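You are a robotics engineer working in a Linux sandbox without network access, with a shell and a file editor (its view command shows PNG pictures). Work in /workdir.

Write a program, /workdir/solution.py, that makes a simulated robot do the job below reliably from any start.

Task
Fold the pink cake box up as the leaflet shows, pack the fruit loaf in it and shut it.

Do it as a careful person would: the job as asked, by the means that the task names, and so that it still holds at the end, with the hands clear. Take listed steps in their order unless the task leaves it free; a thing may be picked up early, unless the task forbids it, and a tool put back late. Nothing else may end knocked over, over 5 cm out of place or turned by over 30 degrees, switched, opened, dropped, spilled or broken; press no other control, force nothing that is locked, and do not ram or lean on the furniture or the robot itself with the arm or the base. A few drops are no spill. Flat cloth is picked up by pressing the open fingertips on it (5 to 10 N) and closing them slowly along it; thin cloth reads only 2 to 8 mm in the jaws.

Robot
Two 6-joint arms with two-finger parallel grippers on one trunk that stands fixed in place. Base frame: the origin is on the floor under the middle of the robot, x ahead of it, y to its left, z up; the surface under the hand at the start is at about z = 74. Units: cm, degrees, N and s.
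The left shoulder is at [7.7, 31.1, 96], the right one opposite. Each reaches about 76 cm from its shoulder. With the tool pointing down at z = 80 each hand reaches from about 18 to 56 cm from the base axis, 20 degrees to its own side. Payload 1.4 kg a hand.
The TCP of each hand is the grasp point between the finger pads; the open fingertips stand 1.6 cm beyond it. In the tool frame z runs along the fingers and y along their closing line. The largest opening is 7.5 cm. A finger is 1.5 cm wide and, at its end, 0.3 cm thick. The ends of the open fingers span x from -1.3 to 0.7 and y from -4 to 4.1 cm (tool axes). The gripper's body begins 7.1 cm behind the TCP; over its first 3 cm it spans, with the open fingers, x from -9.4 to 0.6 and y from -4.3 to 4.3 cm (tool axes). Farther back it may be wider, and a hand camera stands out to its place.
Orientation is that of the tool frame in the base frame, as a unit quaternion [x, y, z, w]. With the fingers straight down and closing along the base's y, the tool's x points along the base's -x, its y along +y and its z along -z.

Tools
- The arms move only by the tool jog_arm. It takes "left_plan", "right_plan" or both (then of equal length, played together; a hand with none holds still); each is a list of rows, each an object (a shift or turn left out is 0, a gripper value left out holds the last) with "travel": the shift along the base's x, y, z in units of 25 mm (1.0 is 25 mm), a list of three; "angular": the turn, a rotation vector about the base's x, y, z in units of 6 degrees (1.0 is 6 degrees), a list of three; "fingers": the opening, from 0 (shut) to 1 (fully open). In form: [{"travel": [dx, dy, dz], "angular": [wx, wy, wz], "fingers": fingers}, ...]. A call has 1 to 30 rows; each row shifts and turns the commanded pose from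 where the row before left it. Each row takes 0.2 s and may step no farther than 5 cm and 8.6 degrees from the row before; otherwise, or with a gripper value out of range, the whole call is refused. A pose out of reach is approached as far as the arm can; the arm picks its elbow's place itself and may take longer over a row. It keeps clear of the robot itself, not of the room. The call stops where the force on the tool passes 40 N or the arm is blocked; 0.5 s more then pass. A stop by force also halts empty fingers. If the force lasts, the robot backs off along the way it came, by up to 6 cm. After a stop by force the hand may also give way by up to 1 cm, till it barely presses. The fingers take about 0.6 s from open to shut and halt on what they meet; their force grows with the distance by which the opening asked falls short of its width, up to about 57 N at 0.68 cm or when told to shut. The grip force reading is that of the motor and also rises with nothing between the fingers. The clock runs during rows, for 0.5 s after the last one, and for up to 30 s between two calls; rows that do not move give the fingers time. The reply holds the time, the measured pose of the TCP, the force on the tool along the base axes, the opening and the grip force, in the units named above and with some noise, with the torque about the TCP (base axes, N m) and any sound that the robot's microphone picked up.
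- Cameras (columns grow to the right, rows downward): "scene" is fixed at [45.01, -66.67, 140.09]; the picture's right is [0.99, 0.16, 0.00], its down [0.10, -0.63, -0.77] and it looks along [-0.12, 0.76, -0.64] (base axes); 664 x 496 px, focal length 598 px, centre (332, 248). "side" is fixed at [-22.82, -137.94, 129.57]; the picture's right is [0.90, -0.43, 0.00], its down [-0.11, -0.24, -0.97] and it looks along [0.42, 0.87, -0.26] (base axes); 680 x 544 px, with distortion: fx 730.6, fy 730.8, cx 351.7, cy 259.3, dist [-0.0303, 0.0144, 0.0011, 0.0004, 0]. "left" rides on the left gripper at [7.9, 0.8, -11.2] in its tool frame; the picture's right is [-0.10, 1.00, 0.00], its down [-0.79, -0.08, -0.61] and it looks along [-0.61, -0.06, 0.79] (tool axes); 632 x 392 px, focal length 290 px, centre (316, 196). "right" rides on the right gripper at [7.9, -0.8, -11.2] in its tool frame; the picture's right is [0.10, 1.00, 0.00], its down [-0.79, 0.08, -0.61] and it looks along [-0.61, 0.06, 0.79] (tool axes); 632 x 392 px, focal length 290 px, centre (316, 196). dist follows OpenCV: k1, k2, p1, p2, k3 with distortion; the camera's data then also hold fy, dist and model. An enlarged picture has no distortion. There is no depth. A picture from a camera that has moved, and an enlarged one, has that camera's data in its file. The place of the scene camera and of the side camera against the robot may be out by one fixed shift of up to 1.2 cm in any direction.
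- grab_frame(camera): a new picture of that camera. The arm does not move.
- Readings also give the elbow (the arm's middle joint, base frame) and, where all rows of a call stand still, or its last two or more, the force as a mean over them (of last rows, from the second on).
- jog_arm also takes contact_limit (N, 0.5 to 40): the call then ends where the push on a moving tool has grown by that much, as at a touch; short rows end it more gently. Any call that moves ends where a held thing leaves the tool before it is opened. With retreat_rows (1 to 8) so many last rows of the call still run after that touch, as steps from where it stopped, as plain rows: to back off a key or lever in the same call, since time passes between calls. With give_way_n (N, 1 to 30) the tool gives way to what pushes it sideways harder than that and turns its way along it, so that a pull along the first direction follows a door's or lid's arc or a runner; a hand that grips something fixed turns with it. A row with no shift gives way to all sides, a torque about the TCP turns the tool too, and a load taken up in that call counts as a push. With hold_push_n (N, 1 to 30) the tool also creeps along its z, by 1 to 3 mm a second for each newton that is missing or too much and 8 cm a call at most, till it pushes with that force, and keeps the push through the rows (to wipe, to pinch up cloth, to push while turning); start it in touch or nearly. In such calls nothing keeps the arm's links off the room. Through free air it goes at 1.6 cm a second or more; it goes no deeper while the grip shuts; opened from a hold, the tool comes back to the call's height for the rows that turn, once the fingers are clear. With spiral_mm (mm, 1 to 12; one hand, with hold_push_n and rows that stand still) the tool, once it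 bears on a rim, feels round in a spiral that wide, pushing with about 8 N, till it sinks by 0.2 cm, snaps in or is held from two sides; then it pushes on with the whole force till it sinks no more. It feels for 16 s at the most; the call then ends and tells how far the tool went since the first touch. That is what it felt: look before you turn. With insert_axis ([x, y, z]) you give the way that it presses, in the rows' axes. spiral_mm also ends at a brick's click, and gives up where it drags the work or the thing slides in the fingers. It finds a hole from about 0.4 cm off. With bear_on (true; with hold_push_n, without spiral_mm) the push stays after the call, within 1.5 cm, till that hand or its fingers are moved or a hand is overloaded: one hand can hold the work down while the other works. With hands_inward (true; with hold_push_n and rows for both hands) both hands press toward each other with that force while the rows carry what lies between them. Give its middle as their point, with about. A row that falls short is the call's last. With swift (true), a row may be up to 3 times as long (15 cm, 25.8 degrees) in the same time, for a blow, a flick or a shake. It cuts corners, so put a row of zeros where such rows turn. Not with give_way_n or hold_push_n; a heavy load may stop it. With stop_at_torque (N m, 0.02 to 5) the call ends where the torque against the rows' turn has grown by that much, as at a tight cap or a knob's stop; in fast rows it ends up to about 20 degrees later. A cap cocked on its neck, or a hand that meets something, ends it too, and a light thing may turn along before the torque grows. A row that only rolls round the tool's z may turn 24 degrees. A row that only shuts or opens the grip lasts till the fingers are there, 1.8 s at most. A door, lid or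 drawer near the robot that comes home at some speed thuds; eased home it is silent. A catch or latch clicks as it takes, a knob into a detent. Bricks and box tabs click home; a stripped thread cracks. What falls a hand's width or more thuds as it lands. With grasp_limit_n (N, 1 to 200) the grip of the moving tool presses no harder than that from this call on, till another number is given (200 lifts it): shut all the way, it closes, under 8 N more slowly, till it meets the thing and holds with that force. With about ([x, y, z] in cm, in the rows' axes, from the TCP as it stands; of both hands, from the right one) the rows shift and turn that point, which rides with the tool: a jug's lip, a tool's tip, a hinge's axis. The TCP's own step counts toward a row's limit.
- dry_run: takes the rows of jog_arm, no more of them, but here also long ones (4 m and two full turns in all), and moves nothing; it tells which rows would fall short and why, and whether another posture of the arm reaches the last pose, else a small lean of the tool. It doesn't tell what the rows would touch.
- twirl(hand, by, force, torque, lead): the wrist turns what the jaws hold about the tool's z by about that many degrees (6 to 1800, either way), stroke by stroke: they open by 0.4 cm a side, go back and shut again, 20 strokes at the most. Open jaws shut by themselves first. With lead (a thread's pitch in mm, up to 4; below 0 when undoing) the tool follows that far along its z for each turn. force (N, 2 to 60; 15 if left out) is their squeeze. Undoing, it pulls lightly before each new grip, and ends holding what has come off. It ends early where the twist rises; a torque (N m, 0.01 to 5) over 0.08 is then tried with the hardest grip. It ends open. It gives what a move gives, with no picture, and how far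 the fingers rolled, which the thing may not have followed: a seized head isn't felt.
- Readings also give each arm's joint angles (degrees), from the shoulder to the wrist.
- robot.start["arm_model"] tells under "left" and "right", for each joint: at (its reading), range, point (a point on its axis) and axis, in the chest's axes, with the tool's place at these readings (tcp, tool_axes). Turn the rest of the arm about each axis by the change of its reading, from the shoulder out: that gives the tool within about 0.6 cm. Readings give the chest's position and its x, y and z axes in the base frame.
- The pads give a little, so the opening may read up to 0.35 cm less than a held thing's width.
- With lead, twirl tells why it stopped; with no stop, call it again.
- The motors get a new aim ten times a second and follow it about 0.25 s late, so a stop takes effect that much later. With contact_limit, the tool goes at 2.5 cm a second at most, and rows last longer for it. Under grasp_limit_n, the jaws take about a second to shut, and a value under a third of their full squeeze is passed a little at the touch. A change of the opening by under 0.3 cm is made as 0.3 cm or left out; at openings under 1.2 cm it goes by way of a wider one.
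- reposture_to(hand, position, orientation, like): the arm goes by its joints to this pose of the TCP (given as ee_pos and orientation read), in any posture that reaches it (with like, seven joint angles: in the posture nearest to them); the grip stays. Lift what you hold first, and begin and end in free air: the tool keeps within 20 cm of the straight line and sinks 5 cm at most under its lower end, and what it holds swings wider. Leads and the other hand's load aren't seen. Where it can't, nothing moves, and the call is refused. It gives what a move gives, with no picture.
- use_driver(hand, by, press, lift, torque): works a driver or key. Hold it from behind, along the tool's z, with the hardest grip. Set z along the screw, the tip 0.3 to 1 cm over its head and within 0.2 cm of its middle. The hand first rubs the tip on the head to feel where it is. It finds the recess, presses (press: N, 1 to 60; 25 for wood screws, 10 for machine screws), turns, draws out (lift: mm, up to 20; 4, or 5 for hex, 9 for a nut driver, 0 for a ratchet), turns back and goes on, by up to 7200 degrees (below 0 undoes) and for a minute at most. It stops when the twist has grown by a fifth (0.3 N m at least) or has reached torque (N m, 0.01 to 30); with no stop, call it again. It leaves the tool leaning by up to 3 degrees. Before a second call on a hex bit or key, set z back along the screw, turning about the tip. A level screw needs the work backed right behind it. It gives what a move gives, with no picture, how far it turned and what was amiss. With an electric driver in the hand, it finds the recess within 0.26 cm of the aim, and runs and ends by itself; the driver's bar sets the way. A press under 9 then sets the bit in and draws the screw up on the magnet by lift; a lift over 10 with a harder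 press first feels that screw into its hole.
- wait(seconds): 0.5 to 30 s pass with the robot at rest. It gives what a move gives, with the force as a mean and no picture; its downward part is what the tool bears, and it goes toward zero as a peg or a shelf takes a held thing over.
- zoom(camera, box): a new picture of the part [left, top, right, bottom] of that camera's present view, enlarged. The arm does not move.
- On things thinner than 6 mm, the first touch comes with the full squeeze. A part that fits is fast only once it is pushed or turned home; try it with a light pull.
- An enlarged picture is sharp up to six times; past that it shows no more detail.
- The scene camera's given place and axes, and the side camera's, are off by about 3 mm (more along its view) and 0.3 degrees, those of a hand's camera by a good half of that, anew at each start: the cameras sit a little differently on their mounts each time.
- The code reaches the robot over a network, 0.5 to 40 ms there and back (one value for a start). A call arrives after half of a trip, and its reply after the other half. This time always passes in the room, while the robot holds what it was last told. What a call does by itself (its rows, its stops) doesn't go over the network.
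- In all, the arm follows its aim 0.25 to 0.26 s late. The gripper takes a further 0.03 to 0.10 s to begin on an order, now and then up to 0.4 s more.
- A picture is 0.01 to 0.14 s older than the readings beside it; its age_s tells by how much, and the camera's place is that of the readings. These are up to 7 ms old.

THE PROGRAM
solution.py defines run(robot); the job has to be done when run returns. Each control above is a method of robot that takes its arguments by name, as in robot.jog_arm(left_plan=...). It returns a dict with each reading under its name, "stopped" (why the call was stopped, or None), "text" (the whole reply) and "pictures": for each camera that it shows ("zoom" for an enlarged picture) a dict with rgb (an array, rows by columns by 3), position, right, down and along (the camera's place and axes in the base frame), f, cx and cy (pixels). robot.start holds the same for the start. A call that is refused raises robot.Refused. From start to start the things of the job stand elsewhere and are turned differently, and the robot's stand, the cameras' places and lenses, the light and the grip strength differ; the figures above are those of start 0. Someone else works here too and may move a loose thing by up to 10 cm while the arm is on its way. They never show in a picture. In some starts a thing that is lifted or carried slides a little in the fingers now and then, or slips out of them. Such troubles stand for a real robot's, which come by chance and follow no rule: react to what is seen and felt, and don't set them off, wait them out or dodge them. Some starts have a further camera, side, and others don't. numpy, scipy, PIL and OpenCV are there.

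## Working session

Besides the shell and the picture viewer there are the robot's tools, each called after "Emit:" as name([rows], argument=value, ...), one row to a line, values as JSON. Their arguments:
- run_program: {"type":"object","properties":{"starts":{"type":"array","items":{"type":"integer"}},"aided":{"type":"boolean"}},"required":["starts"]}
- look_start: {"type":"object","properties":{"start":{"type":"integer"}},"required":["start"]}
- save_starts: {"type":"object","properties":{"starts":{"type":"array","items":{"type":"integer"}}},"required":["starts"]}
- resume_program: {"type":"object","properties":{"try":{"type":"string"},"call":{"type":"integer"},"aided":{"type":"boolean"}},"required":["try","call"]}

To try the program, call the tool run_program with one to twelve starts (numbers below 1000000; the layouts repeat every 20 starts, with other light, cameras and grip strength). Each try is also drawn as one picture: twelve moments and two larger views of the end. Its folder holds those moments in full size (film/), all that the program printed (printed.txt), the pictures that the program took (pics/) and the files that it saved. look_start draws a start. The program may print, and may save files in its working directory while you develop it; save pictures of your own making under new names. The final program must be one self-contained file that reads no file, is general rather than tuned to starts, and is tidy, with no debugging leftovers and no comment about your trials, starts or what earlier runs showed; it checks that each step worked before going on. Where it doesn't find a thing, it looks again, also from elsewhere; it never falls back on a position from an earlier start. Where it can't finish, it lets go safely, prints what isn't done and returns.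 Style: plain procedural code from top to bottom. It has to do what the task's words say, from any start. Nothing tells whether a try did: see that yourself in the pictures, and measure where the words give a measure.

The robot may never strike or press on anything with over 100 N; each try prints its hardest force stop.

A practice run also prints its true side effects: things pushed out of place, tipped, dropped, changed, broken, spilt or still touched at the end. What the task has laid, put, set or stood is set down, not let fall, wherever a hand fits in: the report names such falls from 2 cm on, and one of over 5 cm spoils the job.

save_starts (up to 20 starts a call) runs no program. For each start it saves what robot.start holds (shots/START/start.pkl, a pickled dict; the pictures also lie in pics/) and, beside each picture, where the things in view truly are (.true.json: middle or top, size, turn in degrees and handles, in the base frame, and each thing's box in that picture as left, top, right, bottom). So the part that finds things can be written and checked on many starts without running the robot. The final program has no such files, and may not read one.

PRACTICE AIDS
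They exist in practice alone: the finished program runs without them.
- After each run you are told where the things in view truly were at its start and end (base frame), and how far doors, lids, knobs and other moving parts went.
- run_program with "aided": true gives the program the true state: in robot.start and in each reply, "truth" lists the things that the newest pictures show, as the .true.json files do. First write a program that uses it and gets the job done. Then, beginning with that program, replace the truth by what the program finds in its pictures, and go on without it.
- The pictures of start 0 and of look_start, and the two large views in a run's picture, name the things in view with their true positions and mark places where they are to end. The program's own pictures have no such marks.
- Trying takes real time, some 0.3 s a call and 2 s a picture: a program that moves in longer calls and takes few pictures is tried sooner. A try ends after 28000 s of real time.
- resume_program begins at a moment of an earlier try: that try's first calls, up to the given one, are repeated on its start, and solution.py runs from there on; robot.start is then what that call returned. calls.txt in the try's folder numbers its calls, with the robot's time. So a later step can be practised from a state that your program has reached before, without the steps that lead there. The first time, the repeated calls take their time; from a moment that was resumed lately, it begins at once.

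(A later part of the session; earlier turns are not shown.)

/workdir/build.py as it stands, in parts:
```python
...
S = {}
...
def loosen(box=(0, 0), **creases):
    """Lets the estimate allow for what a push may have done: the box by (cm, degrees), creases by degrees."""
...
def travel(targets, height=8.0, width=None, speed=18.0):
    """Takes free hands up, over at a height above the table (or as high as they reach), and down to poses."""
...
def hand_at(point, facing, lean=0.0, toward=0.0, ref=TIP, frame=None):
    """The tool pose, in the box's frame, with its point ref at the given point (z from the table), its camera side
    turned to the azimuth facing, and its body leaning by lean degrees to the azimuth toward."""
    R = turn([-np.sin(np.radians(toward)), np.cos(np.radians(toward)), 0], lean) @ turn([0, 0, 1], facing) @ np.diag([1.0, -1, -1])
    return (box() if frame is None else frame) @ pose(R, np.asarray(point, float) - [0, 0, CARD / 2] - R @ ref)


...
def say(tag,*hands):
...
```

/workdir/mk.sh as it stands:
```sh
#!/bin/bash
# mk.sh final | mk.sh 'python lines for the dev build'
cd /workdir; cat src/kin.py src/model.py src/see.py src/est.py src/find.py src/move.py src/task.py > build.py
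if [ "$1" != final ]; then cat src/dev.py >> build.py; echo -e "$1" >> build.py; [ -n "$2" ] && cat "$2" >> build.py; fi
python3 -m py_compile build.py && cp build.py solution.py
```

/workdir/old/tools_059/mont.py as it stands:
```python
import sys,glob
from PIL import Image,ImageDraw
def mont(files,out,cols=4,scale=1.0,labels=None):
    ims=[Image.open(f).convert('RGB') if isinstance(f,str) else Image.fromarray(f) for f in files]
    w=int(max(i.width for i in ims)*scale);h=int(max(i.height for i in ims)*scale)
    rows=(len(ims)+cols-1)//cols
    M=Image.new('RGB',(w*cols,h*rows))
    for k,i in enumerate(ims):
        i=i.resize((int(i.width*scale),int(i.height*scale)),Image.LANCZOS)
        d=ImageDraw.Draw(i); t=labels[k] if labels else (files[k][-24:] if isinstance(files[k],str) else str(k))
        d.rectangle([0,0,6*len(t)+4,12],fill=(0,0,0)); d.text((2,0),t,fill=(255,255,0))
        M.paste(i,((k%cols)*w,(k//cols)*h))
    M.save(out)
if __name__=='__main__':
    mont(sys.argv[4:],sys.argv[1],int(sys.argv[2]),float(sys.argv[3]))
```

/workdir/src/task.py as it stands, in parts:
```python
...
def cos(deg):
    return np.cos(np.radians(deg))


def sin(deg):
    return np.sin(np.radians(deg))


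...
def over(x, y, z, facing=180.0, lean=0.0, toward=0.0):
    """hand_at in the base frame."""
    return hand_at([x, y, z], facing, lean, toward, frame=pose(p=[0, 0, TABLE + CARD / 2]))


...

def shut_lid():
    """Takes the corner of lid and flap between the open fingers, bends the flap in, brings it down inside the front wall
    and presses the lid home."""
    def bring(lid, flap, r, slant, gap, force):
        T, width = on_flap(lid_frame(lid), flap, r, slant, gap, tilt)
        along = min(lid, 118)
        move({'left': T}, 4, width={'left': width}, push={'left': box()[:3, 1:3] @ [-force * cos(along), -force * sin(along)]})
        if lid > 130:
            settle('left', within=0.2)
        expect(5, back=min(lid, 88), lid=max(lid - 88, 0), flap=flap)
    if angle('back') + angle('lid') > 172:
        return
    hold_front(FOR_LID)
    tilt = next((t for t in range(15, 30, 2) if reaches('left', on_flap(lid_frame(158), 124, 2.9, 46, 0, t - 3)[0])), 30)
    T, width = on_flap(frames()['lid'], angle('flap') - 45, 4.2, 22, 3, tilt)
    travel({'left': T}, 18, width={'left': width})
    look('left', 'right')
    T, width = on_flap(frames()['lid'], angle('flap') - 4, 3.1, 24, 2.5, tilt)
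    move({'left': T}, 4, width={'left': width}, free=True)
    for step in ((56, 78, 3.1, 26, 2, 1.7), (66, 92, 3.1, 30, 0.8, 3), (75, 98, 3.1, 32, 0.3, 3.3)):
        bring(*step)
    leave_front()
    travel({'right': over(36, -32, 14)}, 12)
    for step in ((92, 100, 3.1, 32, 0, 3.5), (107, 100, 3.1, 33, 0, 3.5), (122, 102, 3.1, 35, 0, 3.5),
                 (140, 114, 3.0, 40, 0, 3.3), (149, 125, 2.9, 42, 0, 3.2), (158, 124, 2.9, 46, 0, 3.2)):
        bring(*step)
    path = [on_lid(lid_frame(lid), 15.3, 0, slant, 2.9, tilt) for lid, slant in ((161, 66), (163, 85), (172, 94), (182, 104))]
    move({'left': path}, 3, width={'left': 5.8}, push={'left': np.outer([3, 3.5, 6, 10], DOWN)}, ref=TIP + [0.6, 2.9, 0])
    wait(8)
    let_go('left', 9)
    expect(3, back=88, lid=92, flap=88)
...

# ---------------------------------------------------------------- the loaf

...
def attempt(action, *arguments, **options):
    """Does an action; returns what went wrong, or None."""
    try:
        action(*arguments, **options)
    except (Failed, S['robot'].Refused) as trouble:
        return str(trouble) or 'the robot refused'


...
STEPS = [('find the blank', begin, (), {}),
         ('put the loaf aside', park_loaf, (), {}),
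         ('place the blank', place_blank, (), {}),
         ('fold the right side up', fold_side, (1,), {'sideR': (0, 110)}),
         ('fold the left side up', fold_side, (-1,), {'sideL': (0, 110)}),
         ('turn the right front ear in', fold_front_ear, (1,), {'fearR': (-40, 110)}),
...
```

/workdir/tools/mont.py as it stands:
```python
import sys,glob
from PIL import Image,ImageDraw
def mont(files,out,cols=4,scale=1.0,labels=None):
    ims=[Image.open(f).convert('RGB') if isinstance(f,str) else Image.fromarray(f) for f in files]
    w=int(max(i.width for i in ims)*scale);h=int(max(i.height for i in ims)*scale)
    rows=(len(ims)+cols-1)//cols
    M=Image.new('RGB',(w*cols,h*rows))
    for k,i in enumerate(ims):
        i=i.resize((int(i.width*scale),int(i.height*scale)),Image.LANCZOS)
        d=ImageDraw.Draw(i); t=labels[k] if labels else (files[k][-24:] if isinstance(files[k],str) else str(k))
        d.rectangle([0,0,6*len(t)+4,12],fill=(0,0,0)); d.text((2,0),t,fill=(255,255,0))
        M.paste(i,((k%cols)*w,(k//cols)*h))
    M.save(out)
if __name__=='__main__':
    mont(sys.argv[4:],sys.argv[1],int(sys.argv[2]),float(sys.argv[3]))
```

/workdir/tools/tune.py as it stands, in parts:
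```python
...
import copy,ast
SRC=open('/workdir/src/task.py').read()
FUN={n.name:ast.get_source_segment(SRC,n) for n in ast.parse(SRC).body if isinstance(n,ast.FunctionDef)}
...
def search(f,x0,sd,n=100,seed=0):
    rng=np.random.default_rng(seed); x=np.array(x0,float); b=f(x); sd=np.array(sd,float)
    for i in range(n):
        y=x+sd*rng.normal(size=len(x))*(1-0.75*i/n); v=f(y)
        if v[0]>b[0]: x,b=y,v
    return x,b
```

```bash
cd /workdir; for d in runs/081_start11 runs/081_start10 runs/078_start0 runs/081_start13; do echo == $d; awk '/^STEP 15/,/^(TROUBLE|FINISHED)/' $d/log.txt | grep -v "^ t \|^ g \|leave_front" | sed -E 's/ F \[/ F[/; s/shut_lid/sl/' | cut -c1-170 | head -24; done
```

```text
== runs/081_start11
STEP 15 shut the lid #376 t663
LOOK 75 hold_front:999 #379 agree 110/116 err [0.8 0.3 0.1] inner 92/87 cpu 0.1
 m hold_front:1000 #380 t668 | r tip [-2.7 -4.6 3.4] off [-0.1 0.2 -0. ] F[-1. 1. 2.] w 2.99
 s hold_front:1001 #383 t670 | r tip [-2.6 -4.8 3.4] off [-0. -0. -0.] F[-1. 1. -3.] w 2.99
LOOK 76 sl:1358 #389 agree 35/38 80/81 err [0.8 0.3 0.1]  cpu 0.3
 m sl:1360 #390 t680 | l tip [0.5 17.1 9.8] off [-0.1 0.1 -0.1] F[0. 1. 3.] w 5.52
 m bring:1348 #391 t682 back 56 flap 69 | l tip [0.3 12.8 12.2] off [-0.3 0. -0.2] F[-0. 1. -2.] w 5.52
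 m bring:1348 #392 t684 back 64 flap 90 lid 4 | l tip [0.3 9.8 12.7] off [-0.3 0. -0.3] F[0. 2. -0.] w 4.53
 m bring:1348 #393 t685 back 72 flap 98 lid 6 | box [32. -3.1 -3. ] | l tip [0.3 7.4 13. ] off [-0.3 0. -0.4] F[0. 1. -1.] w 4.26
 m bring:1348 #399 t694 back 86 flap 103 lid 8 | l tip [0.2 3.9 13.1] off [-0.3 0.4 -0.3] F[-2. 3. 2.] w 3.96
 m bring:1348 #400 t697 back 90 flap 115 lid 10 | l tip [0.3 2.1 12.2] off [-0.3 0.6 -0.5] F[-3. 3. 2.] w 3.89
 m bring:1348 #401 t698 flap 122 lid 22 | l tip [0.3 0.7 11.1] off [-0.3 0.9 -0.3] F[-4. 5. 2.] w 3.89
 m bring:1348 #402 t700 flap 130 lid 38 | l tip [0.3 -0.2 9.3] off [-0.3 1. 0.2] F[-4. 6. 3.] w 3.84
 s bring:1350 #405 t702 flap 128 lid 42 | l tip [0.4 -0.8 9.1] off [-0.2 0.3 0. ] F[1. -1. 3.] w 3.86
 m bring:1348 #406 t704 flap 137 lid 51 | box [32. -3.4 -3. ] | l tip [0.3 -0.9 8.4] off [-0.3 0.3 0.3] F[-3. 7. 3.] w 3.29
 s bring:1350 #409 t708 | loaf [32. -3.4 177. 1.8] | l tip [0.5 -0.9 8.1] off [-0.1 0.2 0.1] F[-1. -0. 5.] w 3.36
 m bring:1348 #410 t709 back 86 flap 133 lid 66 | l tip [0.3 -1. 7.3] off [-0.2 0.4 0.3] F[-4. 6. 2.] w 3.68
 s bring:1350 #413 t711 bearL 92 lid 72 | l tip [0.6 -1.2 6.9] off [-0. 0.2 -0.1] F[3. -6. 4.] w 3.68
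 m sl:1369 #414 t715 back 90 flap 86 lid 94 | l tip [0.2 -2.3 6. ] off [-0.3 0.2 -0.2] F[1. 0. 16.] w 5.82
 w sl:1370 #415 t724 
 m let_go:903 #416 t726 back 51 bearL 89 bearR 89 flap 81 lid 55 | l tip [0.3 -2.6 14.7] off [-0.3 -0.1 -0.5] F[0. 0. -3.] w 5.82
LOOK 78 sl:1375 #420 agree 2/24 8/31 err [0.8 0.9 0.1] back 88/51 bearL 97/89 flap 88/81 lid 64/55 cpu 0.8
TROUBLE sl () the box is not where it was #420
== runs/081_start10
STEP 15 shut the lid #396 t693
LOOK 76 hold_front:999 #399 agree 114/121 err [-0.6 -0.1 -0.1]  cpu 0.2
 m hold_front:1000 #400 t698 | r tip [-2.8 -4.4 3.3] off [-0.2 0.3 -0.1] F[-0. 1. 2.] w 3.03
 s hold_front:1001 #401 t699 | r tip [-2.6 -4.8 3.4] off [-0. -0. -0.] F[3. 4. -2.] w 3.03
LOOK 77 sl:1358 #407 agree 27/34 81/81 err [-0.6 -0.2 -0.1]  cpu 0.3
 m sl:1360 #408 t709 | l tip [0.4 16.9 10.2] off [-0.2 0.1 0.1] F[-0. 2. 2.] w 5.51
 m bring:1348 #409 t711 back 57 flap 72 | l tip [0.2 12.7 12.2] off [-0.3 -0.1 -0.2] F[-0. 1. -3.] w 5.51
 m bring:1348 #410 t712 back 64 flap 91 lid 4 | l tip [0.2 9.7 12.7] off [-0.4 -0. -0.3] F[0. 2. -1.] w 4.51
 m bring:1348 #411 t714 back 73 flap 98 lid 6 | l tip [0.2 7.4 13. ] off [-0.4 -0. -0.4] F[0. 1. -2.] w 4.25
 m bring:1348 #417 t723 back 87 flap 103 lid 8 | l tip [0.2 3.6 13. ] off [-0.4 0.2 -0.5] F[-3. 3. 1.] w 3.96
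 m bring:1348 #418 t725 back 90 flap 113 lid 11 | l tip [0.3 2.1 12.3] off [-0.3 0.6 -0.4] F[-4. 4. 2.] w 3.89
 m bring:1348 #419 t727 flap 118 lid 25 | l tip [0.3 0.6 11.2] off [-0.3 0.8 -0.2] F[-4. 4. 2.] w 3.89
 m bring:1348 #420 t728 flap 125 lid 42 | l tip [0.3 -0.4 9.3] off [-0.3 0.7 0.2] F[-4. 6. 3.] w 3.81
 s bring:1350 #423 t731 lid 46 | l tip [0.6 -0.7 9. ] off [-0. 0.4 -0.1] F[-4. 4. 4.] w 3.85
 m bring:1348 #424 t733 back 87 flap 133 lid 59 | box [33.3 -2.5 -4. ] | l tip [0.3 -0.7 8.2] off [-0.2 0.5 0.1] F[-3. 6. 2.] w 3.37
 s bring:1350 #427 t736 lid 61 | l tip [0.5 -1. 8. ] off [-0.1 0.2 -0. ] F[5. -6. 4.] w 3.37
 m bring:1348 #428 t737 back 85 bearL 91 flap 127 lid 72 | l tip [0.3 -1. 7.2] off [-0.2 0.3 0.2] F[-5. 7. 2.] w 3.70
 s bring:1350 #431 t740 bearR 89 lid 80 | l tip [0.6 -1.2 6.5] off [-0. 0.1 -0.4] F[0. -3. 1.] w 3.74
 m sl:1369 #432 t743 back 90 bearR 92 flap 85 lid 94 | box [33.1 -2.1 -4. ] | l tip [0. -1.8 5.9] off [-0.6 0.7 -0.3] F[1. -1. 15.] w 5.85
 w sl:1370 #433 t752 
 m let_go:903 #434 t754 back 87 bearR 90 flap 91 lid 88 | l tip [0.4 -2.6 14.7] off [-0.2 -0.1 -0.5] F[-1. 0. -4.] w 5.85
LOOK 79 sl:1375 #438 agree 24/37 32/35 err [-0.6 -0.1  0.2] bearL 97/90 cpu 0.9
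FINISHED
== runs/078_start0
STEP 15 shut the lid #366 t646
LOOK 75 hold_front:999 #369 agree 113/116 err [0.1 0.1 0. ]  cpu 0.1
 m hold_front:1000 #370 t650 | r tip [-2.7 -4.6 3.4] off [-0.1 0.2 0. ] F[-0. 1. 2.] w 3.04
LOOK 76 sl:1357 #378 agree 10/34 80/81 err [0.1 0.1 0. ]  cpu 0.3
 m sl:1359 #379 t663 | l tip [0.3 16.8 10.2] off [-0.3 -0. 0.1] F[0. 2. 2.] w 5.60
 m bring:1347 #380 t665 back 55 flap 73 | l tip [0.3 12.8 12.1] off [-0.2 0. -0.3] F[-1. 1. -3.] w 5.60
 m bring:1347 #381 t667 back 62 flap 93 lid 4 | l tip [0.3 9.8 12.6] off [-0.3 0.1 -0.5] F[1. 1. -1.] w 4.48
 m bring:1347 #382 t668 back 70 bearR 88 flap 99 lid 6 | l tip [0.3 7.6 12.9] off [-0.3 0.2 -0.5] F[-0. 1. -1.] w 4.17
 m bring:1347 #388 t678 back 85 flap 106 lid 8 | l tip [0.2 3.9 12.8] off [-0.4 0.4 -0.7] F[-2. 3. 2.] w 3.88
 m bring:1347 #389 t680 back 90 flap 117 lid 10 | l tip [0.2 2.3 12.1] off [-0.3 0.8 -0.6] F[-3. 3. 2.] w 3.81
 m bring:1347 #390 t681 bearR 90 flap 120 lid 24 | l tip [0.3 0.8 11.1] off [-0.3 0.9 -0.3] F[-3. 4. 2.] w 3.81
 m bring:1347 #391 t683 flap 127 lid 41 | l tip [0.2 -0.3 9.2] off [-0.4 0.8 0.2] F[-4. 5. 3.] w 3.81
 m bring:1347 #395 t687 back 88 flap 132 lid 57 | l tip [0.3 -0.7 8.2] off [-0.3 0.4 0.2] F[-5. 6. 3.] w 3.33
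 m bring:1347 #399 t691 back 85 bearL 89 flap 123 lid 73 | l tip [0.5 -1.3 7.1] off [-0.1 0. 0.2] F[-3. 6. 3.] w 3.64
 m sl:1368 #401 t696 back 90 flap 86 lid 94 | box [33. -2. -3.] | loaf [32.8 -2. 178. 1.8] | l tip [0. -1.5 5.8] off [-0.6 1. -0.4] F[1. -1. 16.] w 5.81
 w sl:1369 #402 t704 
 m let_go:903 #403 t707 back 87 flap 89 lid 90 | l tip [0.3 -2.6 14.7] off [-0.2 -0.1 -0.5] F[-0. 1. -2.] w 5.84
LOOK 78 sl:1374 #407 agree 39/51 39/42 err [-0.   0.1  1.9] lid 96/90 cpu 0.8
FINISHED
== runs/081_start13
STEP 15 shut the lid #407 t721
LOOK 83 hold_front:999 #410 agree 110/115 err [-0.7  0.1  0.1]  cpu 0.1
 m hold_front:1000 #411 t726 | r tip [-2.8 -4.6 2.9] off [-0.2 0.2 -0.5] F[-1. 0. 3.] w 2.98
 s hold_front:1001 #414 t729 | r tip [-2.6 -4.8 3.4] off [0. -0. 0.] F[-3. -3. 1.] w 2.98
LOOK 84 sl:1358 #420 agree 19/32 79/79 err [-0.7  0.1  0.1]  cpu 0.3
 m sl:1360 #421 t739 | l tip [0.5 16.9 10. ] off [-0.1 -0. -0. ] F[-1. 2. 2.] w 5.44
 m bring:1348 #422 t741 back 55 flap 73 | l tip [0.3 13. 12.1] off [-0.3 0.2 -0.2] F[-1. 1. -3.] w 5.46
 m bring:1348 #423 t743 back 64 flap 92 lid 4 | l tip [0.3 9.9 12.7] off [-0.3 0.1 -0.3] F[0. 1. -1.] w 4.52
 m bring:1348 #424 t744 back 72 flap 98 lid 6 | l tip [0.3 7.6 13.1] off [-0.3 0.2 -0.3] F[-0. 1. -2.] w 4.24
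 m bring:1348 #430 t754 back 86 flap 103 lid 8 | l tip [0.3 3.9 13. ] off [-0.3 0.4 -0.4] F[-3. 3. 3.] w 3.96
 m bring:1348 #431 t755 back 90 flap 108 lid 17 | l tip [0.3 2.1 12.5] off [-0.3 0.6 -0.2] F[-4. 3. 2.] w 3.96
 m bring:1348 #432 t757 flap 114 lid 26 | l tip [0.4 0.6 11.3] off [-0.2 0.8 -0.1] F[-4. 3. 2.] w 3.90
 m bring:1348 #433 t759 flap 120 lid 44 | l tip [0.4 -0.6 9.4] off [-0.2 0.5 0.3] F[-3. 4. 3.] w 3.86
 s bring:1350 #436 t762 flap 116 lid 53 | l tip [0.4 -1.1 8.8] off [-0.2 0. -0.3] F[1. -2. 6.] w 3.88
 m bring:1348 #437 t763 back 86 flap 122 lid 65 | l tip [0.3 -0.9 7.9] off [-0.3 0.2 -0.1] F[-3. 5. 2.] w 3.52
 s bring:1350 #440 t766 back 89 lid 62 | l tip [0.5 -1.2 8. ] off [-0.1 -0. -0.1] F[-5. 7. 0.] w 3.52
 m bring:1348 #441 t767 flap 120 lid 70 | l tip [0.5 -1.3 7.3] off [-0.1 0. 0.4] F[-5. 7. 1.] w 3.60
 s bring:1350 #444 t770 back 86 bearL 89 bearR 89 flap 118 lid 80 | l tip [0.6 -1.3 6.6] off [0. 0.1 -0.3] F[-1. -0. -2.] w 3.62
 m sl:1369 #445 t774 flap 84 lid 96 | box [33.7 -1.8 -4. ] | loaf [33.2 -1.8 176. 1.8] | l tip [0.1 -1.8 5.8] off [-0.5 0.7 -0.4] F[1. -0. 13.] w 5.78
 w sl:1370 #446 t782 
 m let_go:903 #447 t785 flap 86 lid 94 | l tip [0.6 -2.7 14.7] off [-0. -0.2 -0.5] F[-0. 0. -2.] w 5.80
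LOOK 86 sl:1375 #451 agree 31/38 40/44 err [-0.8  0.2 -0. ] bearL 101/90 cpu 0.8
FINISHED
```

```bash
cd /workdir && cat > tools/lid.py <<'EOF'
import re,sys,glob,numpy as np
for d in sorted(sum((glob.glob('/workdir/runs/%s*/log.txt'%a) for a in sys.argv[1:]),[])):
    t=open(d).read()
    if 'STEP 15' not in t: continue
    a={'back':47,'lid':0,'flap':62};out=[];err=''
    for l in t[t.index('STEP 15'):].split('\n'):
        if l.startswith('LOOK'):
            err+=' '+re.search(r'err \[ *\S+ +(\S+)',l)[1]
            continue
        if l.startswith('TROUBLE'): out.append('TROUBLE'); 
        h=l.split('|')[0]; ch=re.findall(r'(back|lid|flap) (-?\d+)',h)
        if not l.startswith(' ') or not ch: continue
        a.update({k:int(v) for k,v in ch})
        b,L,f=np.radians([a['back'],a['back']+a['lid'],a['back']+a['lid']+a['flap']])
        y=5.15+5.31*np.cos(b)+9.34*np.cos(L)+4.5*np.cos(f); z=0.14+5.31*np.sin(b)+9.34*np.sin(L)+4.5*np.sin(f)
        if a['lid']>15: out.append('%d/%d/%d'%(a['back'],a['lid'],a['flap'])+('(%.1f,%.1f)'%(y+4.3,z-5.6) if -1.2<z-5.6<1.2 else ''))
    print(d.split('/')[-2],'ey',err,' '.join(out[:14]))
EOF
python3 tools/lid.py 065 068 069 07 081; sed -n 1,45p src/model.py
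```

```text
065_start5 ey  -0.2 -0.2 -0.1 89/21/104 89/42/104 84/64/96(0.1,0.7) 84/72/100(0.4,-0.7) 86/76/96 90/94/86 88/94/86
068_start12 ey  0. -0. 0. 89/24/121 89/41/127 89/54/131(2.4,1.0) 85/71/124(2.2,-0.8) 88/96/84 88/93/87
069_start1 ey  -0.2 -0.2 -0.1 90/18/105 90/27/114 90/41/121 87/60/126(2.1,0.4) 87/72/112 90/94/86 88/94/86
069_start2 ey  0.3 0.1 0.4 90/28/107 85/55/104 85/70/112(1.2,-0.7) 86/79/101 90/94/87 88/94/87
078_start0 ey  0.1 0.1 0.1 90/24/120 90/41/127 88/57/132(2.5,0.7) 85/73/123(2.1,-1.1) 90/94/86 87/90/89
078_start3 ey  -0.3 -0.4 -0.3 90/25/118 90/44/126 84/66/126(2.4,0.0) 86/76/120 90/94/86 88/94/86
078_start7 ey  0.1 -0.1 0.1 90/16/111 90/30/111 87/56/107 85/70/110(1.1,-0.7) 85/76/96 89/95/85 88/95/85
078_start8 ey  -0.2 -0.3 -0.1 90/30/111 86/55/109 86/68/109(0.9,-0.5) 86/76/99 90/94/87 88/94/87
081_start10 ey  -0.1 -0.2 -0.1 90/25/118 90/42/125 90/46/125 87/59/133(2.7,0.6) 87/61/133(2.7,0.4) 85/72/127(2.4,-0.9) 85/80/127 90/94/85 87/88/91
081_start11 ey  0.3 0.3 0.9 0.3 0.3 90/22/122 90/38/130 90/42/128 90/51/137 86/66/133(2.7,-0.1) 86/72/133(2.8,-0.9) 90/94/86 51/55/81 TROUBLE TROUBLE TROUBLE TROUBLE TROUBLE TROUBLE
081_start13 ey  0.1 0.1 0.2 90/17/108 90/26/114 90/44/120 90/53/116(1.1,1.1) 86/65/122(1.9,-0.1) 89/62/122(1.6,-0.1) 89/70/120 86/80/118 86/96/84 86/94/86
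081_start14 ey  -0.6 -1.2 -0.7 90/17/105 90/32/105 85/59/100 85/66/95(-0.1,0.2) 85/68/93(-0.2,-0.0) 85/72/97(0.1,-0.8) 85/78/97 90/94/86 88/94/86
081_start15 ey  -0.4 -0.4 -0.4 90/18/99 90/25/110 90/46/112 88/51/112 88/62/119(1.5,0.0) 86/73/114 86/77/102 90/94/86 88/94/86
081_start9 ey  0.3 0.2 0.3 90/28/115 87/55/112 87/58/112(1.1,0.8) 85/68/121(1.9,-0.4) 85/71/121(1.9,-0.8) 85/78/111 90/94/87 88/94/87

TABLE = 74.0
CARD = 0.28


def sym(half):
    return half + [(-x, y) for x, y in half[::-1]]


def make_panels():
    """Panels of the flat blank in its own frame (x to its right side, y to the lid, z from mid-card):
    parent, a point on the crease, the crease's axis, outline."""
    P = {'base': (None, None, None, sym([(7.65, -5.15), (7.65, 5.15)])),
         'front': ('base', (0, -5.15), (-1, 0), sym([(7.8, -10.45), (7.8, -5.15)])),
         'top': ('front', (0, -10.45), (-1, 0), sym([(7.4, -11.13), (7.4, -10.45)])),
         'inner': ('top', (0, -11.13), (-1, 0),
                   sym([(2.35, -16.25), (2.55, -16.55), (5.75, -16.55), (5.95, -16.25), (7.1, -16.25), (7.35, -11.13)])),
         'back': ('base', (0, 5.15), (1, 0), sym([(7.68, 5.15), (7.68, 10.46)])),
         'lid': ('back', (0, 10.46), (1, 0), sym([(7.25, 10.46), (7.25, 19.8)])),
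         'flap': ('lid', (0, 19.8), (1, 0), sym([(6.7, 19.8), (5.6, 24.3)]))}
    wing = [(7.25, 11.15), (8.2, 11.3), (9.1, 11.9), (10.0, 12.85), (10.9, 14.25), (11.8, 16.15), (11.8, 17.4), (7.25, 19.1)]
    for s, n in ((1, 'R'), (-1, 'L')):
        P['side' + n] = ('base', (7.65 * s, 0), (0, -s), [(s * x, y) for x, y in
                         [(7.65, -4.85), (12.97, -4.85), (12.97, 4.85), (7.65, 4.85)]])
        P['wing' + n] = ('lid', (7.22 * s, 0), (0, -s), [(s * x, y) for x, y in wing])
        for t, m in ((-1, 'fear'), (1, 'bear')):
            P[m + n] = ('side' + n, (0, 4.82 * t), (t, 0), [(s * x, t * y) for x, y in
                        [(7.98, 4.85), (12.8, 4.85), (12.8, 8.85), (11.85, 10.83), (7.98, 10.83)]])
    out = {}
    for name, (parent, point, axis, poly) in P.items():
        poly = np.array(poly, float)
        if cv2.contourArea(poly.astype(np.float32), True) < 0:
            poly = poly[::-1]
        out[name] = {'parent': parent, 'poly': poly,
                     'point': parent and np.r_[point, 0.0], 'axis': parent and np.r_[axis, 0.0]}
    return out


PANELS = make_panels()
CREASES = [n for n in PANELS if n != 'base']
SLOTS = [np.array([(a, -4.75), (a, -4.3), (b, -4.3), (b, -4.75)]) for a, b in ((2.38, 6.03), (-6.03, -2.38))]


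def box_frame(x, y, yaw):
    return pose(turn([0, 0, 1], yaw), [x, y, TABLE + CARD / 2])
```

```bash
cd /workdir && cat > /tmp/x.py <<'EOF'
import inspect
_src=open('/workdir/src/task.py').read()
_f=_src[_src.index('def shut_lid():'):_src.index('# ---------------------------------------------------------------- the loaf')]
_f=_f.replace("travel({'right': over(36, -32, 14)}, 12)","travel({'right': hand_at([13, -19, 7], -55, 20, -55)}, 12, width={'right':7.5})")
_f=_f.replace("""flap=flap)
    if angle""","""flap=flap)
        if lid in (122,140):
            loosen((0.3, 1),back=3,lid=6,flap=10)
            x=S['x'].copy(),S['P'].copy()
            attempt(look,'right'); S['x'],S['P']=x[0].copy(),x[1].copy()
            attempt(look,'left'); say('after','left')
    if angle""")
exec(_f,globals()); STEPS[15]=(STEPS[15][0],shut_lid,*STEPS[15][2:])
def do_step(action,arguments,ranges):
    S['again']=False; return attempt(action,*arguments)
EOF
./mk.sh "DEV.update(retry=True,resume=81)" /tmp/x.py
```

```text
(no output)
```

Emit:
resume_program(try="081_start11", call=376, aided=true)

```text
start 11: the program ran to its end; ended at 736 s after 48 calls; force stops 0; side effects: none; picture: runs/082_start11/film.png
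truly, at the start (base frame, cm): pink cake box middle [35.8, 15.4, 74.1], turned -114.0 degrees; fruit loaf middle [37.1, -12.5, 75.5], turned -129.0 degrees; pink cake box inside top [36.0, 15.3, 74.3], turned -114.0 degrees; pink cake box right back ear middle [38.6, 2.8, 74.1], turned to 0.0 degrees (shut 90.0, open 0.0); pink cake box right side middle [31.6, 6.0, 74.1], turned to -0.0 degrees (shut 90.0, open 0.0); pink cake box right lid wing middle [46.1, 0.8, 74.1], turned to 0.0 degrees (shut 90.0, open 0.0); pink cake box right front ear middle [24.5, 9.2, 74.1], turned to -0.0 degrees (shut 90.0, open 0.0); pink cake box front wall middle [28.7, 18.6, 74.1], turned to -0.0 degrees (shut 90.0, open 0.0); pink cake box wall top middle [26.0, 19.8, 74.1], turned to -0.0 degrees (shut 90.0, open 0.0); pink cake box inner wall middle [23.3, 21.0, 74.1], turned to -0.0 degrees (shut 90.0, open 0.0); pink cake box left front ear middle [33.0, 27.9, 74.1], turned to -0.0 degrees (shut 90.0, open 0.0); pink cake box back wall middle [43.0, 12.1, 74.1], turned to -0.0 degrees (shut 90.0, open 0.0); pink cake box left side middle [40.1, 24.8, 74.1], turned to -0.0 degrees (shut 90.0, open 0.0); pink cake box lid middle [49.6, 9.1, 74.1], turned to -0.0 degrees (shut 90.0, open 0.0); pink cake box left back ear middle [47.1, 21.6, 74.1], turned to 0.0 degrees (shut 90.0, open 0.0); pink cake box lid flap middle [55.8, 6.3, 74.1], turned to -0.0 degrees (shut 90.0, open 0.0)
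truly, at the end (base frame, cm): pink cake box middle [32.0, -4.0, 74.1], turned -3.0 degrees; fruit loaf middle [31.9, -3.9, 75.8], turned 176.0 degrees; pink cake box inside top [32.0, -3.8, 74.3], turned -3.0 degrees; pink cake box lid flap middle [32.6, 7.1, 87.6], turned to 68.2 degrees (shut 90.0, open 0.0); pink cake box wall top middle [31.7, -8.9, 79.4], turned to 91.0 degrees (shut 90.0, open 0.0); pink cake box lid middle [32.6, 7.0, 81.8], turned to 30.4 degrees (shut 90.0, open 0.0); pink cake box front wall middle [31.7, -9.2, 76.8], turned to 89.5 degrees (shut 90.0, open 0.0); pink cake box inner wall middle [31.7, -8.5, 76.8], turned to 88.2 degrees (shut 90.0, open 0.0); pink cake box left lid wing middle [25.4, 5.9, 82.6], turned to 92.1 degrees (shut 90.0, open 0.0); pink cake box right lid wing middle [39.6, 5.0, 82.6], turned to 92.8 degrees (shut 90.0, open 0.0); pink cake box left front ear middle [27.0, -8.6, 76.8], turned to 89.6 degrees (shut 90.0, open 0.0); pink cake box right front ear middle [36.4, -9.1, 76.8], turned to 89.6 degrees (shut 90.0, open 0.0); pink cake box left side middle [24.3, -3.6, 76.8], turned to 89.7 degrees (shut 90.0, open 0.0); pink cake box right side middle [39.6, -4.5, 76.8], turned to 89.7 degrees (shut 90.0, open 0.0); pink cake box back wall middle [32.4, 3.2, 75.8], turned to 38.1 degrees (shut 90.0, open 0.0); pink cake box left back ear middle [27.5, 1.0, 76.8], turned to 91.3 degrees (shut 90.0, open 0.0)
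truly, parts that move: pink cake box right back ear turns from 90 (shut) to 0 (open) degrees: 0 at the start, -26.4 to 152.8 on the way, 90.7 at the end; pink cake box right side turns from 90 (shut) to 0 (open) degrees: -0 at the start, -0 to 145.8 on the way, 89.7 at the end; pink cake box right lid wing turns from 90 (shut) to 0 (open) degrees: 0 at the start, 0 to 157.4 on the way, 92.8 at the end; pink cake box right front ear turns from 90 (shut) to 0 (open) degrees: -0 at the start, -26.5 to 149.7 on the way, 89.6 at the end; pink cake box front wall turns from 90 (shut) to 0 (open) degrees: -0 at the start, -0.3 to 90.6 on the way, 89.5 at the end; pink cake box wall top turns from 90 (shut) to 0 (open) degrees: -0 at the start, -0 to 97.4 on the way, 91 at the end; pink cake box inner wall turns from 90 (shut) to 0 (open) degrees: -0 at the start, -0 to 107 on the way, 88.2 at the end; pink cake box left front ear turns from 90 (shut) to 0 (open) degrees: -0 at the start, -25.7 to 149.1 on the way, 89.6 at the end
```

```bash
cd /workdir && d=$(ls -d runs/082*); grep -v "^ t \|^ g \|leave_front" $d/log.txt | cut -c1-170 | tail -24; ls $d/s*.jpg; python3 tools/mont.py v/a.png 2 1 $d/s00[4-7]*.jpg
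```

```text
 m bring:7 #392 t684 back 72 flap 100 lid 6 | l tip [0.2 7.5 13. ] off [-0.3 0.1 -0.5] F [0. 2. -0.] w 4.26
 m bring:7 #399 t698 back 86 flap 103 lid 8 | l tip [0.2 3.6 13.1] off [-0.4 0.1 -0.4] F [-4. 3. 2.] w 3.96
 m bring:7 #400 t700 back 90 flap 119 | l tip [0.3 2.1 12.2] off [-0.3 0.6 -0.5] F [-2. 3. 2.] w 3.61
 m bring:7 #401 t702 flap 129 lid 20 | l tip [0.3 0.9 10.9] off [-0.3 1.1 -0.4] F [-4. 5. 2.] w 3.68
LOOK 4 bring:14 #402 agree 73/75 err [ 0.8  0.1 -0.7] back 82/90 flap 118/129 lid 32/19 cpu 0.2
LOOK 5 bring:15 #403 agree 2/30 err [0.8 0.8 0. ] flap 102/126 inner 92/88 lid 34/18 cpu 0.2
TROUBLE look ('left',) the box is not where it was #403
after #403 t702 flap 126 | l tip [0.3 0.9 10.9] off [-0.3 1.1 -0.4] F [-4. 5. 2.] w 3.68
 m bring:7 #404 t704 flap 134 lid 36 | box [32. -3.4 -3. ] | l tip [0.3 -0.1 9.2] off [-0.3 1. 0.1] F [-2. 3. 3.] w 3.75
 s bring:9 #407 t706 lid 38 | loaf [32. -3.5 176. 1.8] | l tip [0.3 -0.7 9.1] off [-0.2 0.4 0. ] F [1. -0. 3.] w 3.75
LOOK 6 bring:14 #408 agree 72/84 err [ 0.8  0.1 -1. ] back 86/90 flap 124/133 lid 44/38 cpu 0.2
LOOK 7 bring:15 #409 agree 3/8 err [0.8 1.1 0. ] flap 114/133 inner 92/88 lid 52/38 cpu 0.2
TROUBLE look ('left',) the box is not where it was #409
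after #409 t706 | l tip [0.3 -0.7 9.1] off [-0.2 0.4 0. ] F [1. -0. 3.] w 3.75
 m bring:7 #410 t708 flap 138 lid 47 | box [32. -3.9 -4. ] | loaf [31.9 -3.8 176. 1.8] | l tip [0.3 -1. 8.5] off [-0.3 0.1 0.5] F [-3. 7. 3.] w 3.43
 s bring:9 #413 t711 flap 141 lid 52 | l tip [0.5 -0.9 7.8] off [-0.1 0.2 -0.2] F [-2. 2. 5.] w 3.43
 m bring:7 #414 t712 back 89 flap 138 lid 60 | l tip [0.3 -1.1 7.2] off [-0.3 0.3 0.3] F [-5. 7. 3.] w 3.75
 s bring:9 #417 t715 bearL 91 lid 65 | l tip [0.4 -1.2 6.9] off [-0.1 0.1 -0. ] F [-1. 3. 1.] w 3.75
 m shut_lid:33 #418 t718 back 90 flap 103 lid 68 | l tip [0.3 -2.1 7.3] off [-0.3 0.4 1.1] F [-2. 0. 21.] w 6.00
 w shut_lid:34 #419 t727 | box [32. -3.9 -3. ]
 m let_go:903 #420 t730 flap 82 lid 39 | l tip [0.3 -2.7 14.6] off [-0.3 -0.2 -0.6] F [0. 0. -2.] w 5.77
LOOK 8 shut_lid:39 #424 agree 19/53 22/28 err [0.9 0.3 0. ] back 88/38 bearL 97/91 flap 88/68 lid 91/30 cpu 0.8
FINISHED
END back 38 bearL 91 bearR 91 fearL 90 fearR 90 flap 68 front 90 inner 88 lid 30 sideL 90 sideR 90 top 91 wingL 92 wingR 93 box [32. -4. -3.] loaf [ 31.9  -3.9 176.    1.
runs/082_start11/s001_hold_front_right.jpg
runs/082_start11/s002_shut_lid_left.jpg
runs/082_start11/s003_shut_lid_right.jpg
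runs/082_start11/s004_bring_right.jpg
runs/082_start11/s005_bring_left.jpg
runs/082_start11/s006_bring_right.jpg
runs/082_start11/s007_bring_left.jpg
runs/082_start11/s008_shut_lid_left.jpg
runs/082_start11/s009_shut_lid_right.jpg
```

View /workdir/v/a.png

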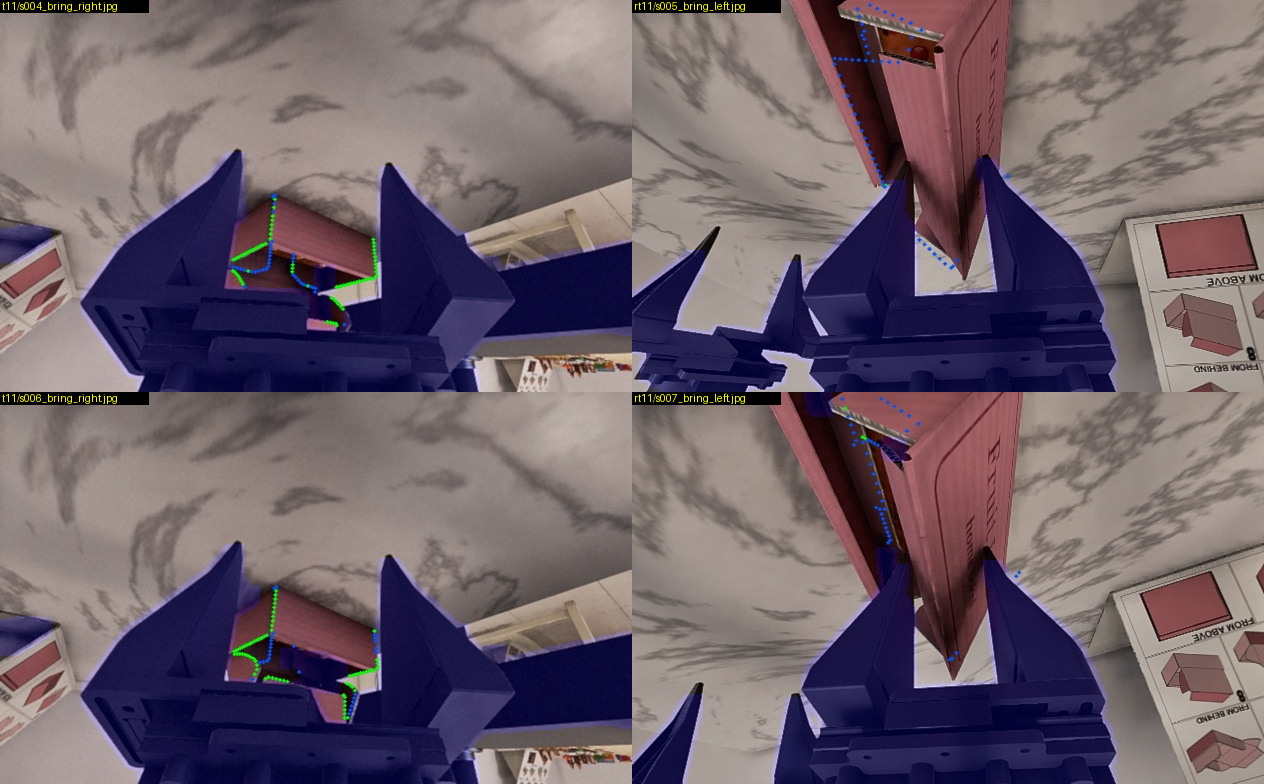

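```bash
cd /workdir; awk '/^STEP 14/,0' runs/081_start14/log.txt | grep LOOK | cut -c1-150; python3 tools/mont.py v/a.png 2 1 $(ls runs/081_start14/s*shut_lid*.jpg | head -2) $(ls runs/078_start0/s*shut_lid*.jpg | head -1) $(ls runs/078_start0/s*shut_lid*.jpg | sed -n 3p)
```

```text
LOOK 87 loaf_is_in:1454 #452 agree 90/91 err [ 0.3 -0.6 -0.5]  cpu 0.2
LOOK 89 hold_front:999 #455 agree 113/117 err [ 0.4 -0.6 -0.4]  cpu 0.2
LOOK 90 shut_lid:1358 #465 agree 24/33 35/67 err [ 0.4 -1.2  0.6]  cpu 0.3
LOOK 92 shut_lid:1375 #494 agree 46/59 41/45 err [ 0.1 -0.7  0.6] lid 90/94 cpu 0.8
```

View /workdir/v/a.png

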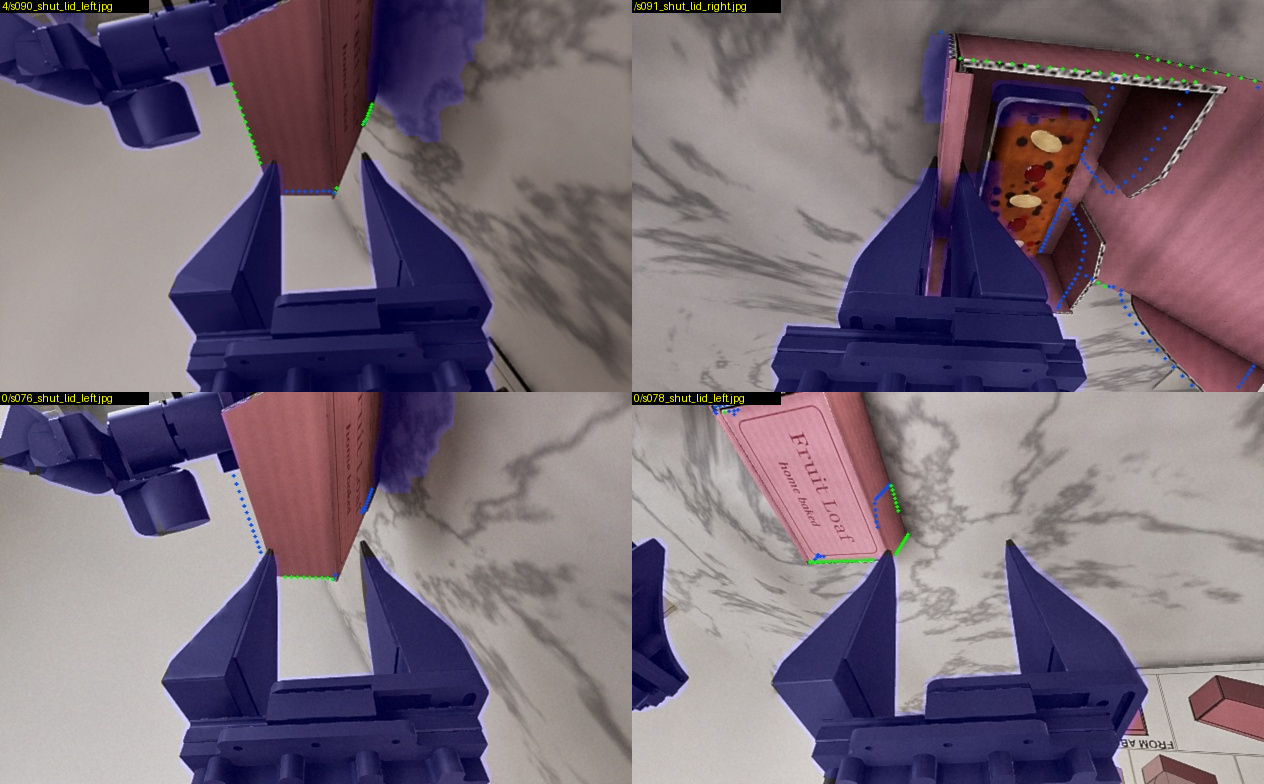

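```bash
cd /workdir && cat > /tmp/l2.py <<'EOF'
import re,sys,glob,numpy as np
c=lambda a:np.array([np.cos(np.radians(a)),np.sin(np.radians(a))])
for d in sorted(sum((glob.glob('/workdir/runs/%s*/log.txt'%a) for a in ['068','069','078','081','082']),[])):
    t=open(d).read()
    if 'STEP 15' not in t: continue
    a={'back':47,'lid':0,'flap':62};out=[];k=-1
    slant=[26,30,32,32,33,35,40,42,46]; lids=[56,66,75,92,107,122,140,149,158]
    for l in t[t.index('STEP 15'):].split('\n'):
        if l.startswith('TROUBLE'): break
        if not l.startswith(' '): continue
        a.update({k_:int(v) for k_,v in re.findall(r'(back|lid|flap) (-?\d+)',l.split('|')[0])})
        if l.startswith(' m bring'):
            k+=1
            tip=np.array(re.search(r'l tip \[([^]]*)\]',l)[1].split(),float)[1:]; w=float(l.split()[-1])
            ax=c(lids[k]+slant[k]); n=c(lids[k]+slant[k]+90); tip=tip-0.6*np.sin(np.radians(17))*ax
            B=tip+n*w/2; A=tip-n*w/2
            H=np.array([5.15,.14])+5.31*c(a['back']); C=H+9.34*c(a['back']+a['lid']); f=a['back']+a['lid']+a['flap']
            out.append('%4.1f/%4.1f'%((B-C)@c(f-90)-0.14,(A-H)@c(a['back']+a['lid']-90)-0.14))
    print('%-12s'%d.split('/')[-2],' '.join(out))
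EOF
python3 /tmp/l2.py
```

```text
068_start12  -2.3/ 2.9 -2.2/ 1.8 -2.2/ 1.5 -2.2/ 1.2 -1.9/-0.4 -1.8/-0.5 -2.0/-0.6 -1.6/-0.3 -2.3/ 0.1
069_start1   -2.6/ 2.2 -2.5/ 1.6 -2.4/ 1.0 -2.2/ 0.6 -2.2/ 0.6 -2.1/-0.0 -2.1/-0.3 -2.0/ 0.2 -2.8/ 0.7
069_start2   -2.6/ 2.2 -2.6/ 1.3 -2.4/ 0.7 -2.1/ 0.4 -2.0/ 0.1 -2.2/ 0.0 -2.5/ 0.4 -2.2/ 0.7 -3.0/ 0.9
078_start0   -2.8/ 1.8 -2.6/ 0.7 -2.5/ 0.5 -2.3/ 0.3 -2.0/-0.2 -2.0/-0.3 -2.1/-0.4 -1.7/-0.1 -2.1/ 0.2
078_start3   -2.5/ 2.3 -2.4/ 1.0 -2.4/ 0.9 -2.2/ 0.6 -2.0/-0.2 -2.0/-0.3 -1.9/-0.1 -1.8/ 0.3 -2.4/ 0.6
078_start7   -2.6/ 1.6 -2.4/ 0.8 -2.4/ 0.3 -2.3/ 0.7 -2.2/ 0.3 -2.4/ 0.2 -2.7/ 0.5 -2.6/ 0.7 -3.8/ 0.7
078_start8   -2.6/ 2.3 -2.5/ 1.5 -2.5/ 0.7 -2.2/ 0.9 -2.1/ 0.1 -2.2/ 0.2 -2.6/ 0.4 -2.6/ 0.8 -3.2/ 0.8
081_start10  -2.6/ 2.2 -2.6/ 1.1 -2.5/ 1.0 -2.2/ 0.5 -2.1/-0.2 -1.9/-0.3 -2.1/-0.3 -1.6/ 0.0 -2.1/ 0.3
081_start11  -2.8/ 2.0 -2.6/ 1.2 -2.5/ 0.8 -2.2/ 0.6 -2.0/-0.4 -1.7/-0.7 -1.8/-0.7 -1.2/-0.5 -1.6/-0.3
081_start13  -2.6/ 1.9 -2.5/ 1.3 -2.4/ 0.9 -2.3/ 0.6 -2.2/ 0.8 -2.2/-0.1 -2.3/-0.1 -2.2/ 0.4 -2.7/ 0.6
081_start14  -2.3/ 2.7 -2.2/ 1.6 -2.3/ 1.4 -2.3/ 1.1 -2.3/ 0.6 -2.5/ 0.6 -3.0/ 0.9 -3.0/ 1.0 -3.5/ 0.8
081_start15  -2.8/ 2.3 -2.8/ 1.5 -2.7/ 1.1 -2.5/ 0.7 -2.4/ 0.9 -2.2/-0.1 -2.4/ 0.1 -2.2/ 0.6 -3.5/ 0.9
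081_start9   -2.6/ 2.0 -2.6/ 1.1 -2.5/ 0.8 -2.4/ 0.6 -2.2/ 0.2 -2.2/ 0.1 -2.5/ 0.5 -2.3/ 0.6 -2.7/ 0.7
082_start11  -2.8/ 2.0 -2.5/ 1.1 -2.4/ 0.9 -2.1/ 0.3 -1.7/-0.8 -1.4/-0.9
```

```bash
cd /workdir && sed -i 's/c(lids\[k\]+slant\[k\])/c(lids[k]-slant[k])/; s/c(lids\[k\]+slant\[k\]+90)/c(lids[k]-slant[k]+90)/' /tmp/l2.py && python3 /tmp/l2.py
```

```text
068_start12   0.0/ 2.6  0.0/ 1.4  0.0/ 1.0 -0.1/ 0.8  0.1/-0.4  0.3/-0.4  0.2/-0.4  0.4/-0.3  0.2/-0.1
069_start1   -0.4/ 2.0 -0.2/ 1.3 -0.1/ 0.7 -0.1/ 0.3 -0.0/ 0.4  0.1/-0.0  0.2/-0.1  0.0/ 0.1 -0.2/ 0.4
069_start2   -0.4/ 2.0 -0.3/ 1.1 -0.2/ 0.4 -0.2/ 0.1  0.0/-0.0 -0.0/-0.0 -0.1/ 0.2 -0.2/ 0.2 -0.4/ 0.4
078_start0   -0.5/ 1.7 -0.4/ 0.5 -0.3/ 0.2 -0.2/ 0.1 -0.0/-0.2  0.1/-0.2  0.2/-0.3  0.2/-0.1  0.2/-0.0
078_start3   -0.2/ 2.0 -0.2/ 0.8 -0.2/ 0.6 -0.1/ 0.3  0.1/-0.2  0.2/-0.2  0.2/-0.1  0.1/ 0.1 -0.1/ 0.2
078_start7   -0.3/ 1.5 -0.1/ 0.6 -0.2/ 0.2 -0.2/ 0.4 -0.2/ 0.1 -0.2/ 0.0 -0.3/ 0.2 -0.4/ 0.2 -1.1/ 0.3
078_start8   -0.3/ 2.1 -0.2/ 1.2 -0.3/ 0.4 -0.2/ 0.5 -0.0/-0.0 -0.0/ 0.0 -0.2/ 0.1 -0.4/ 0.4 -0.6/ 0.4
081_start10  -0.4/ 2.0 -0.3/ 0.8 -0.2/ 0.7 -0.1/ 0.2  0.0/-0.2  0.2/-0.2  0.2/-0.2  0.3/-0.1  0.2/ 0.1
081_start11  -0.6/ 1.9 -0.3/ 0.9 -0.2/ 0.5 -0.1/ 0.3  0.1/-0.3  0.4/-0.5  0.5/-0.4  0.7/-0.4  0.7/-0.3
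081_start13  -0.4/ 1.8 -0.2/ 1.0 -0.1/ 0.6 -0.2/ 0.3 -0.1/ 0.6  0.0/-0.0  0.0/-0.0 -0.1/ 0.0 -0.3/ 0.3
081_start14   0.0/ 2.4  0.0/ 1.2 -0.1/ 1.0 -0.2/ 0.7 -0.2/ 0.4 -0.4/ 0.4 -0.5/ 0.5 -0.6/ 0.5 -0.9/ 0.4
081_start15  -0.6/ 2.1 -0.5/ 1.2 -0.4/ 0.8 -0.4/ 0.4 -0.3/ 0.6 -0.0/-0.0  0.0/ 0.0 -0.2/ 0.3 -0.9/ 0.4
081_start9   -0.4/ 1.8 -0.4/ 0.8 -0.3/ 0.5 -0.4/ 0.3 -0.2/ 0.1 -0.1/ 0.0 -0.2/ 0.2 -0.2/ 0.2 -0.2/ 0.2
082_start11  -0.6/ 1.8 -0.3/ 0.8 -0.1/ 0.6 -0.0/ 0.0  0.3/-0.6  0.6/-0.6
```

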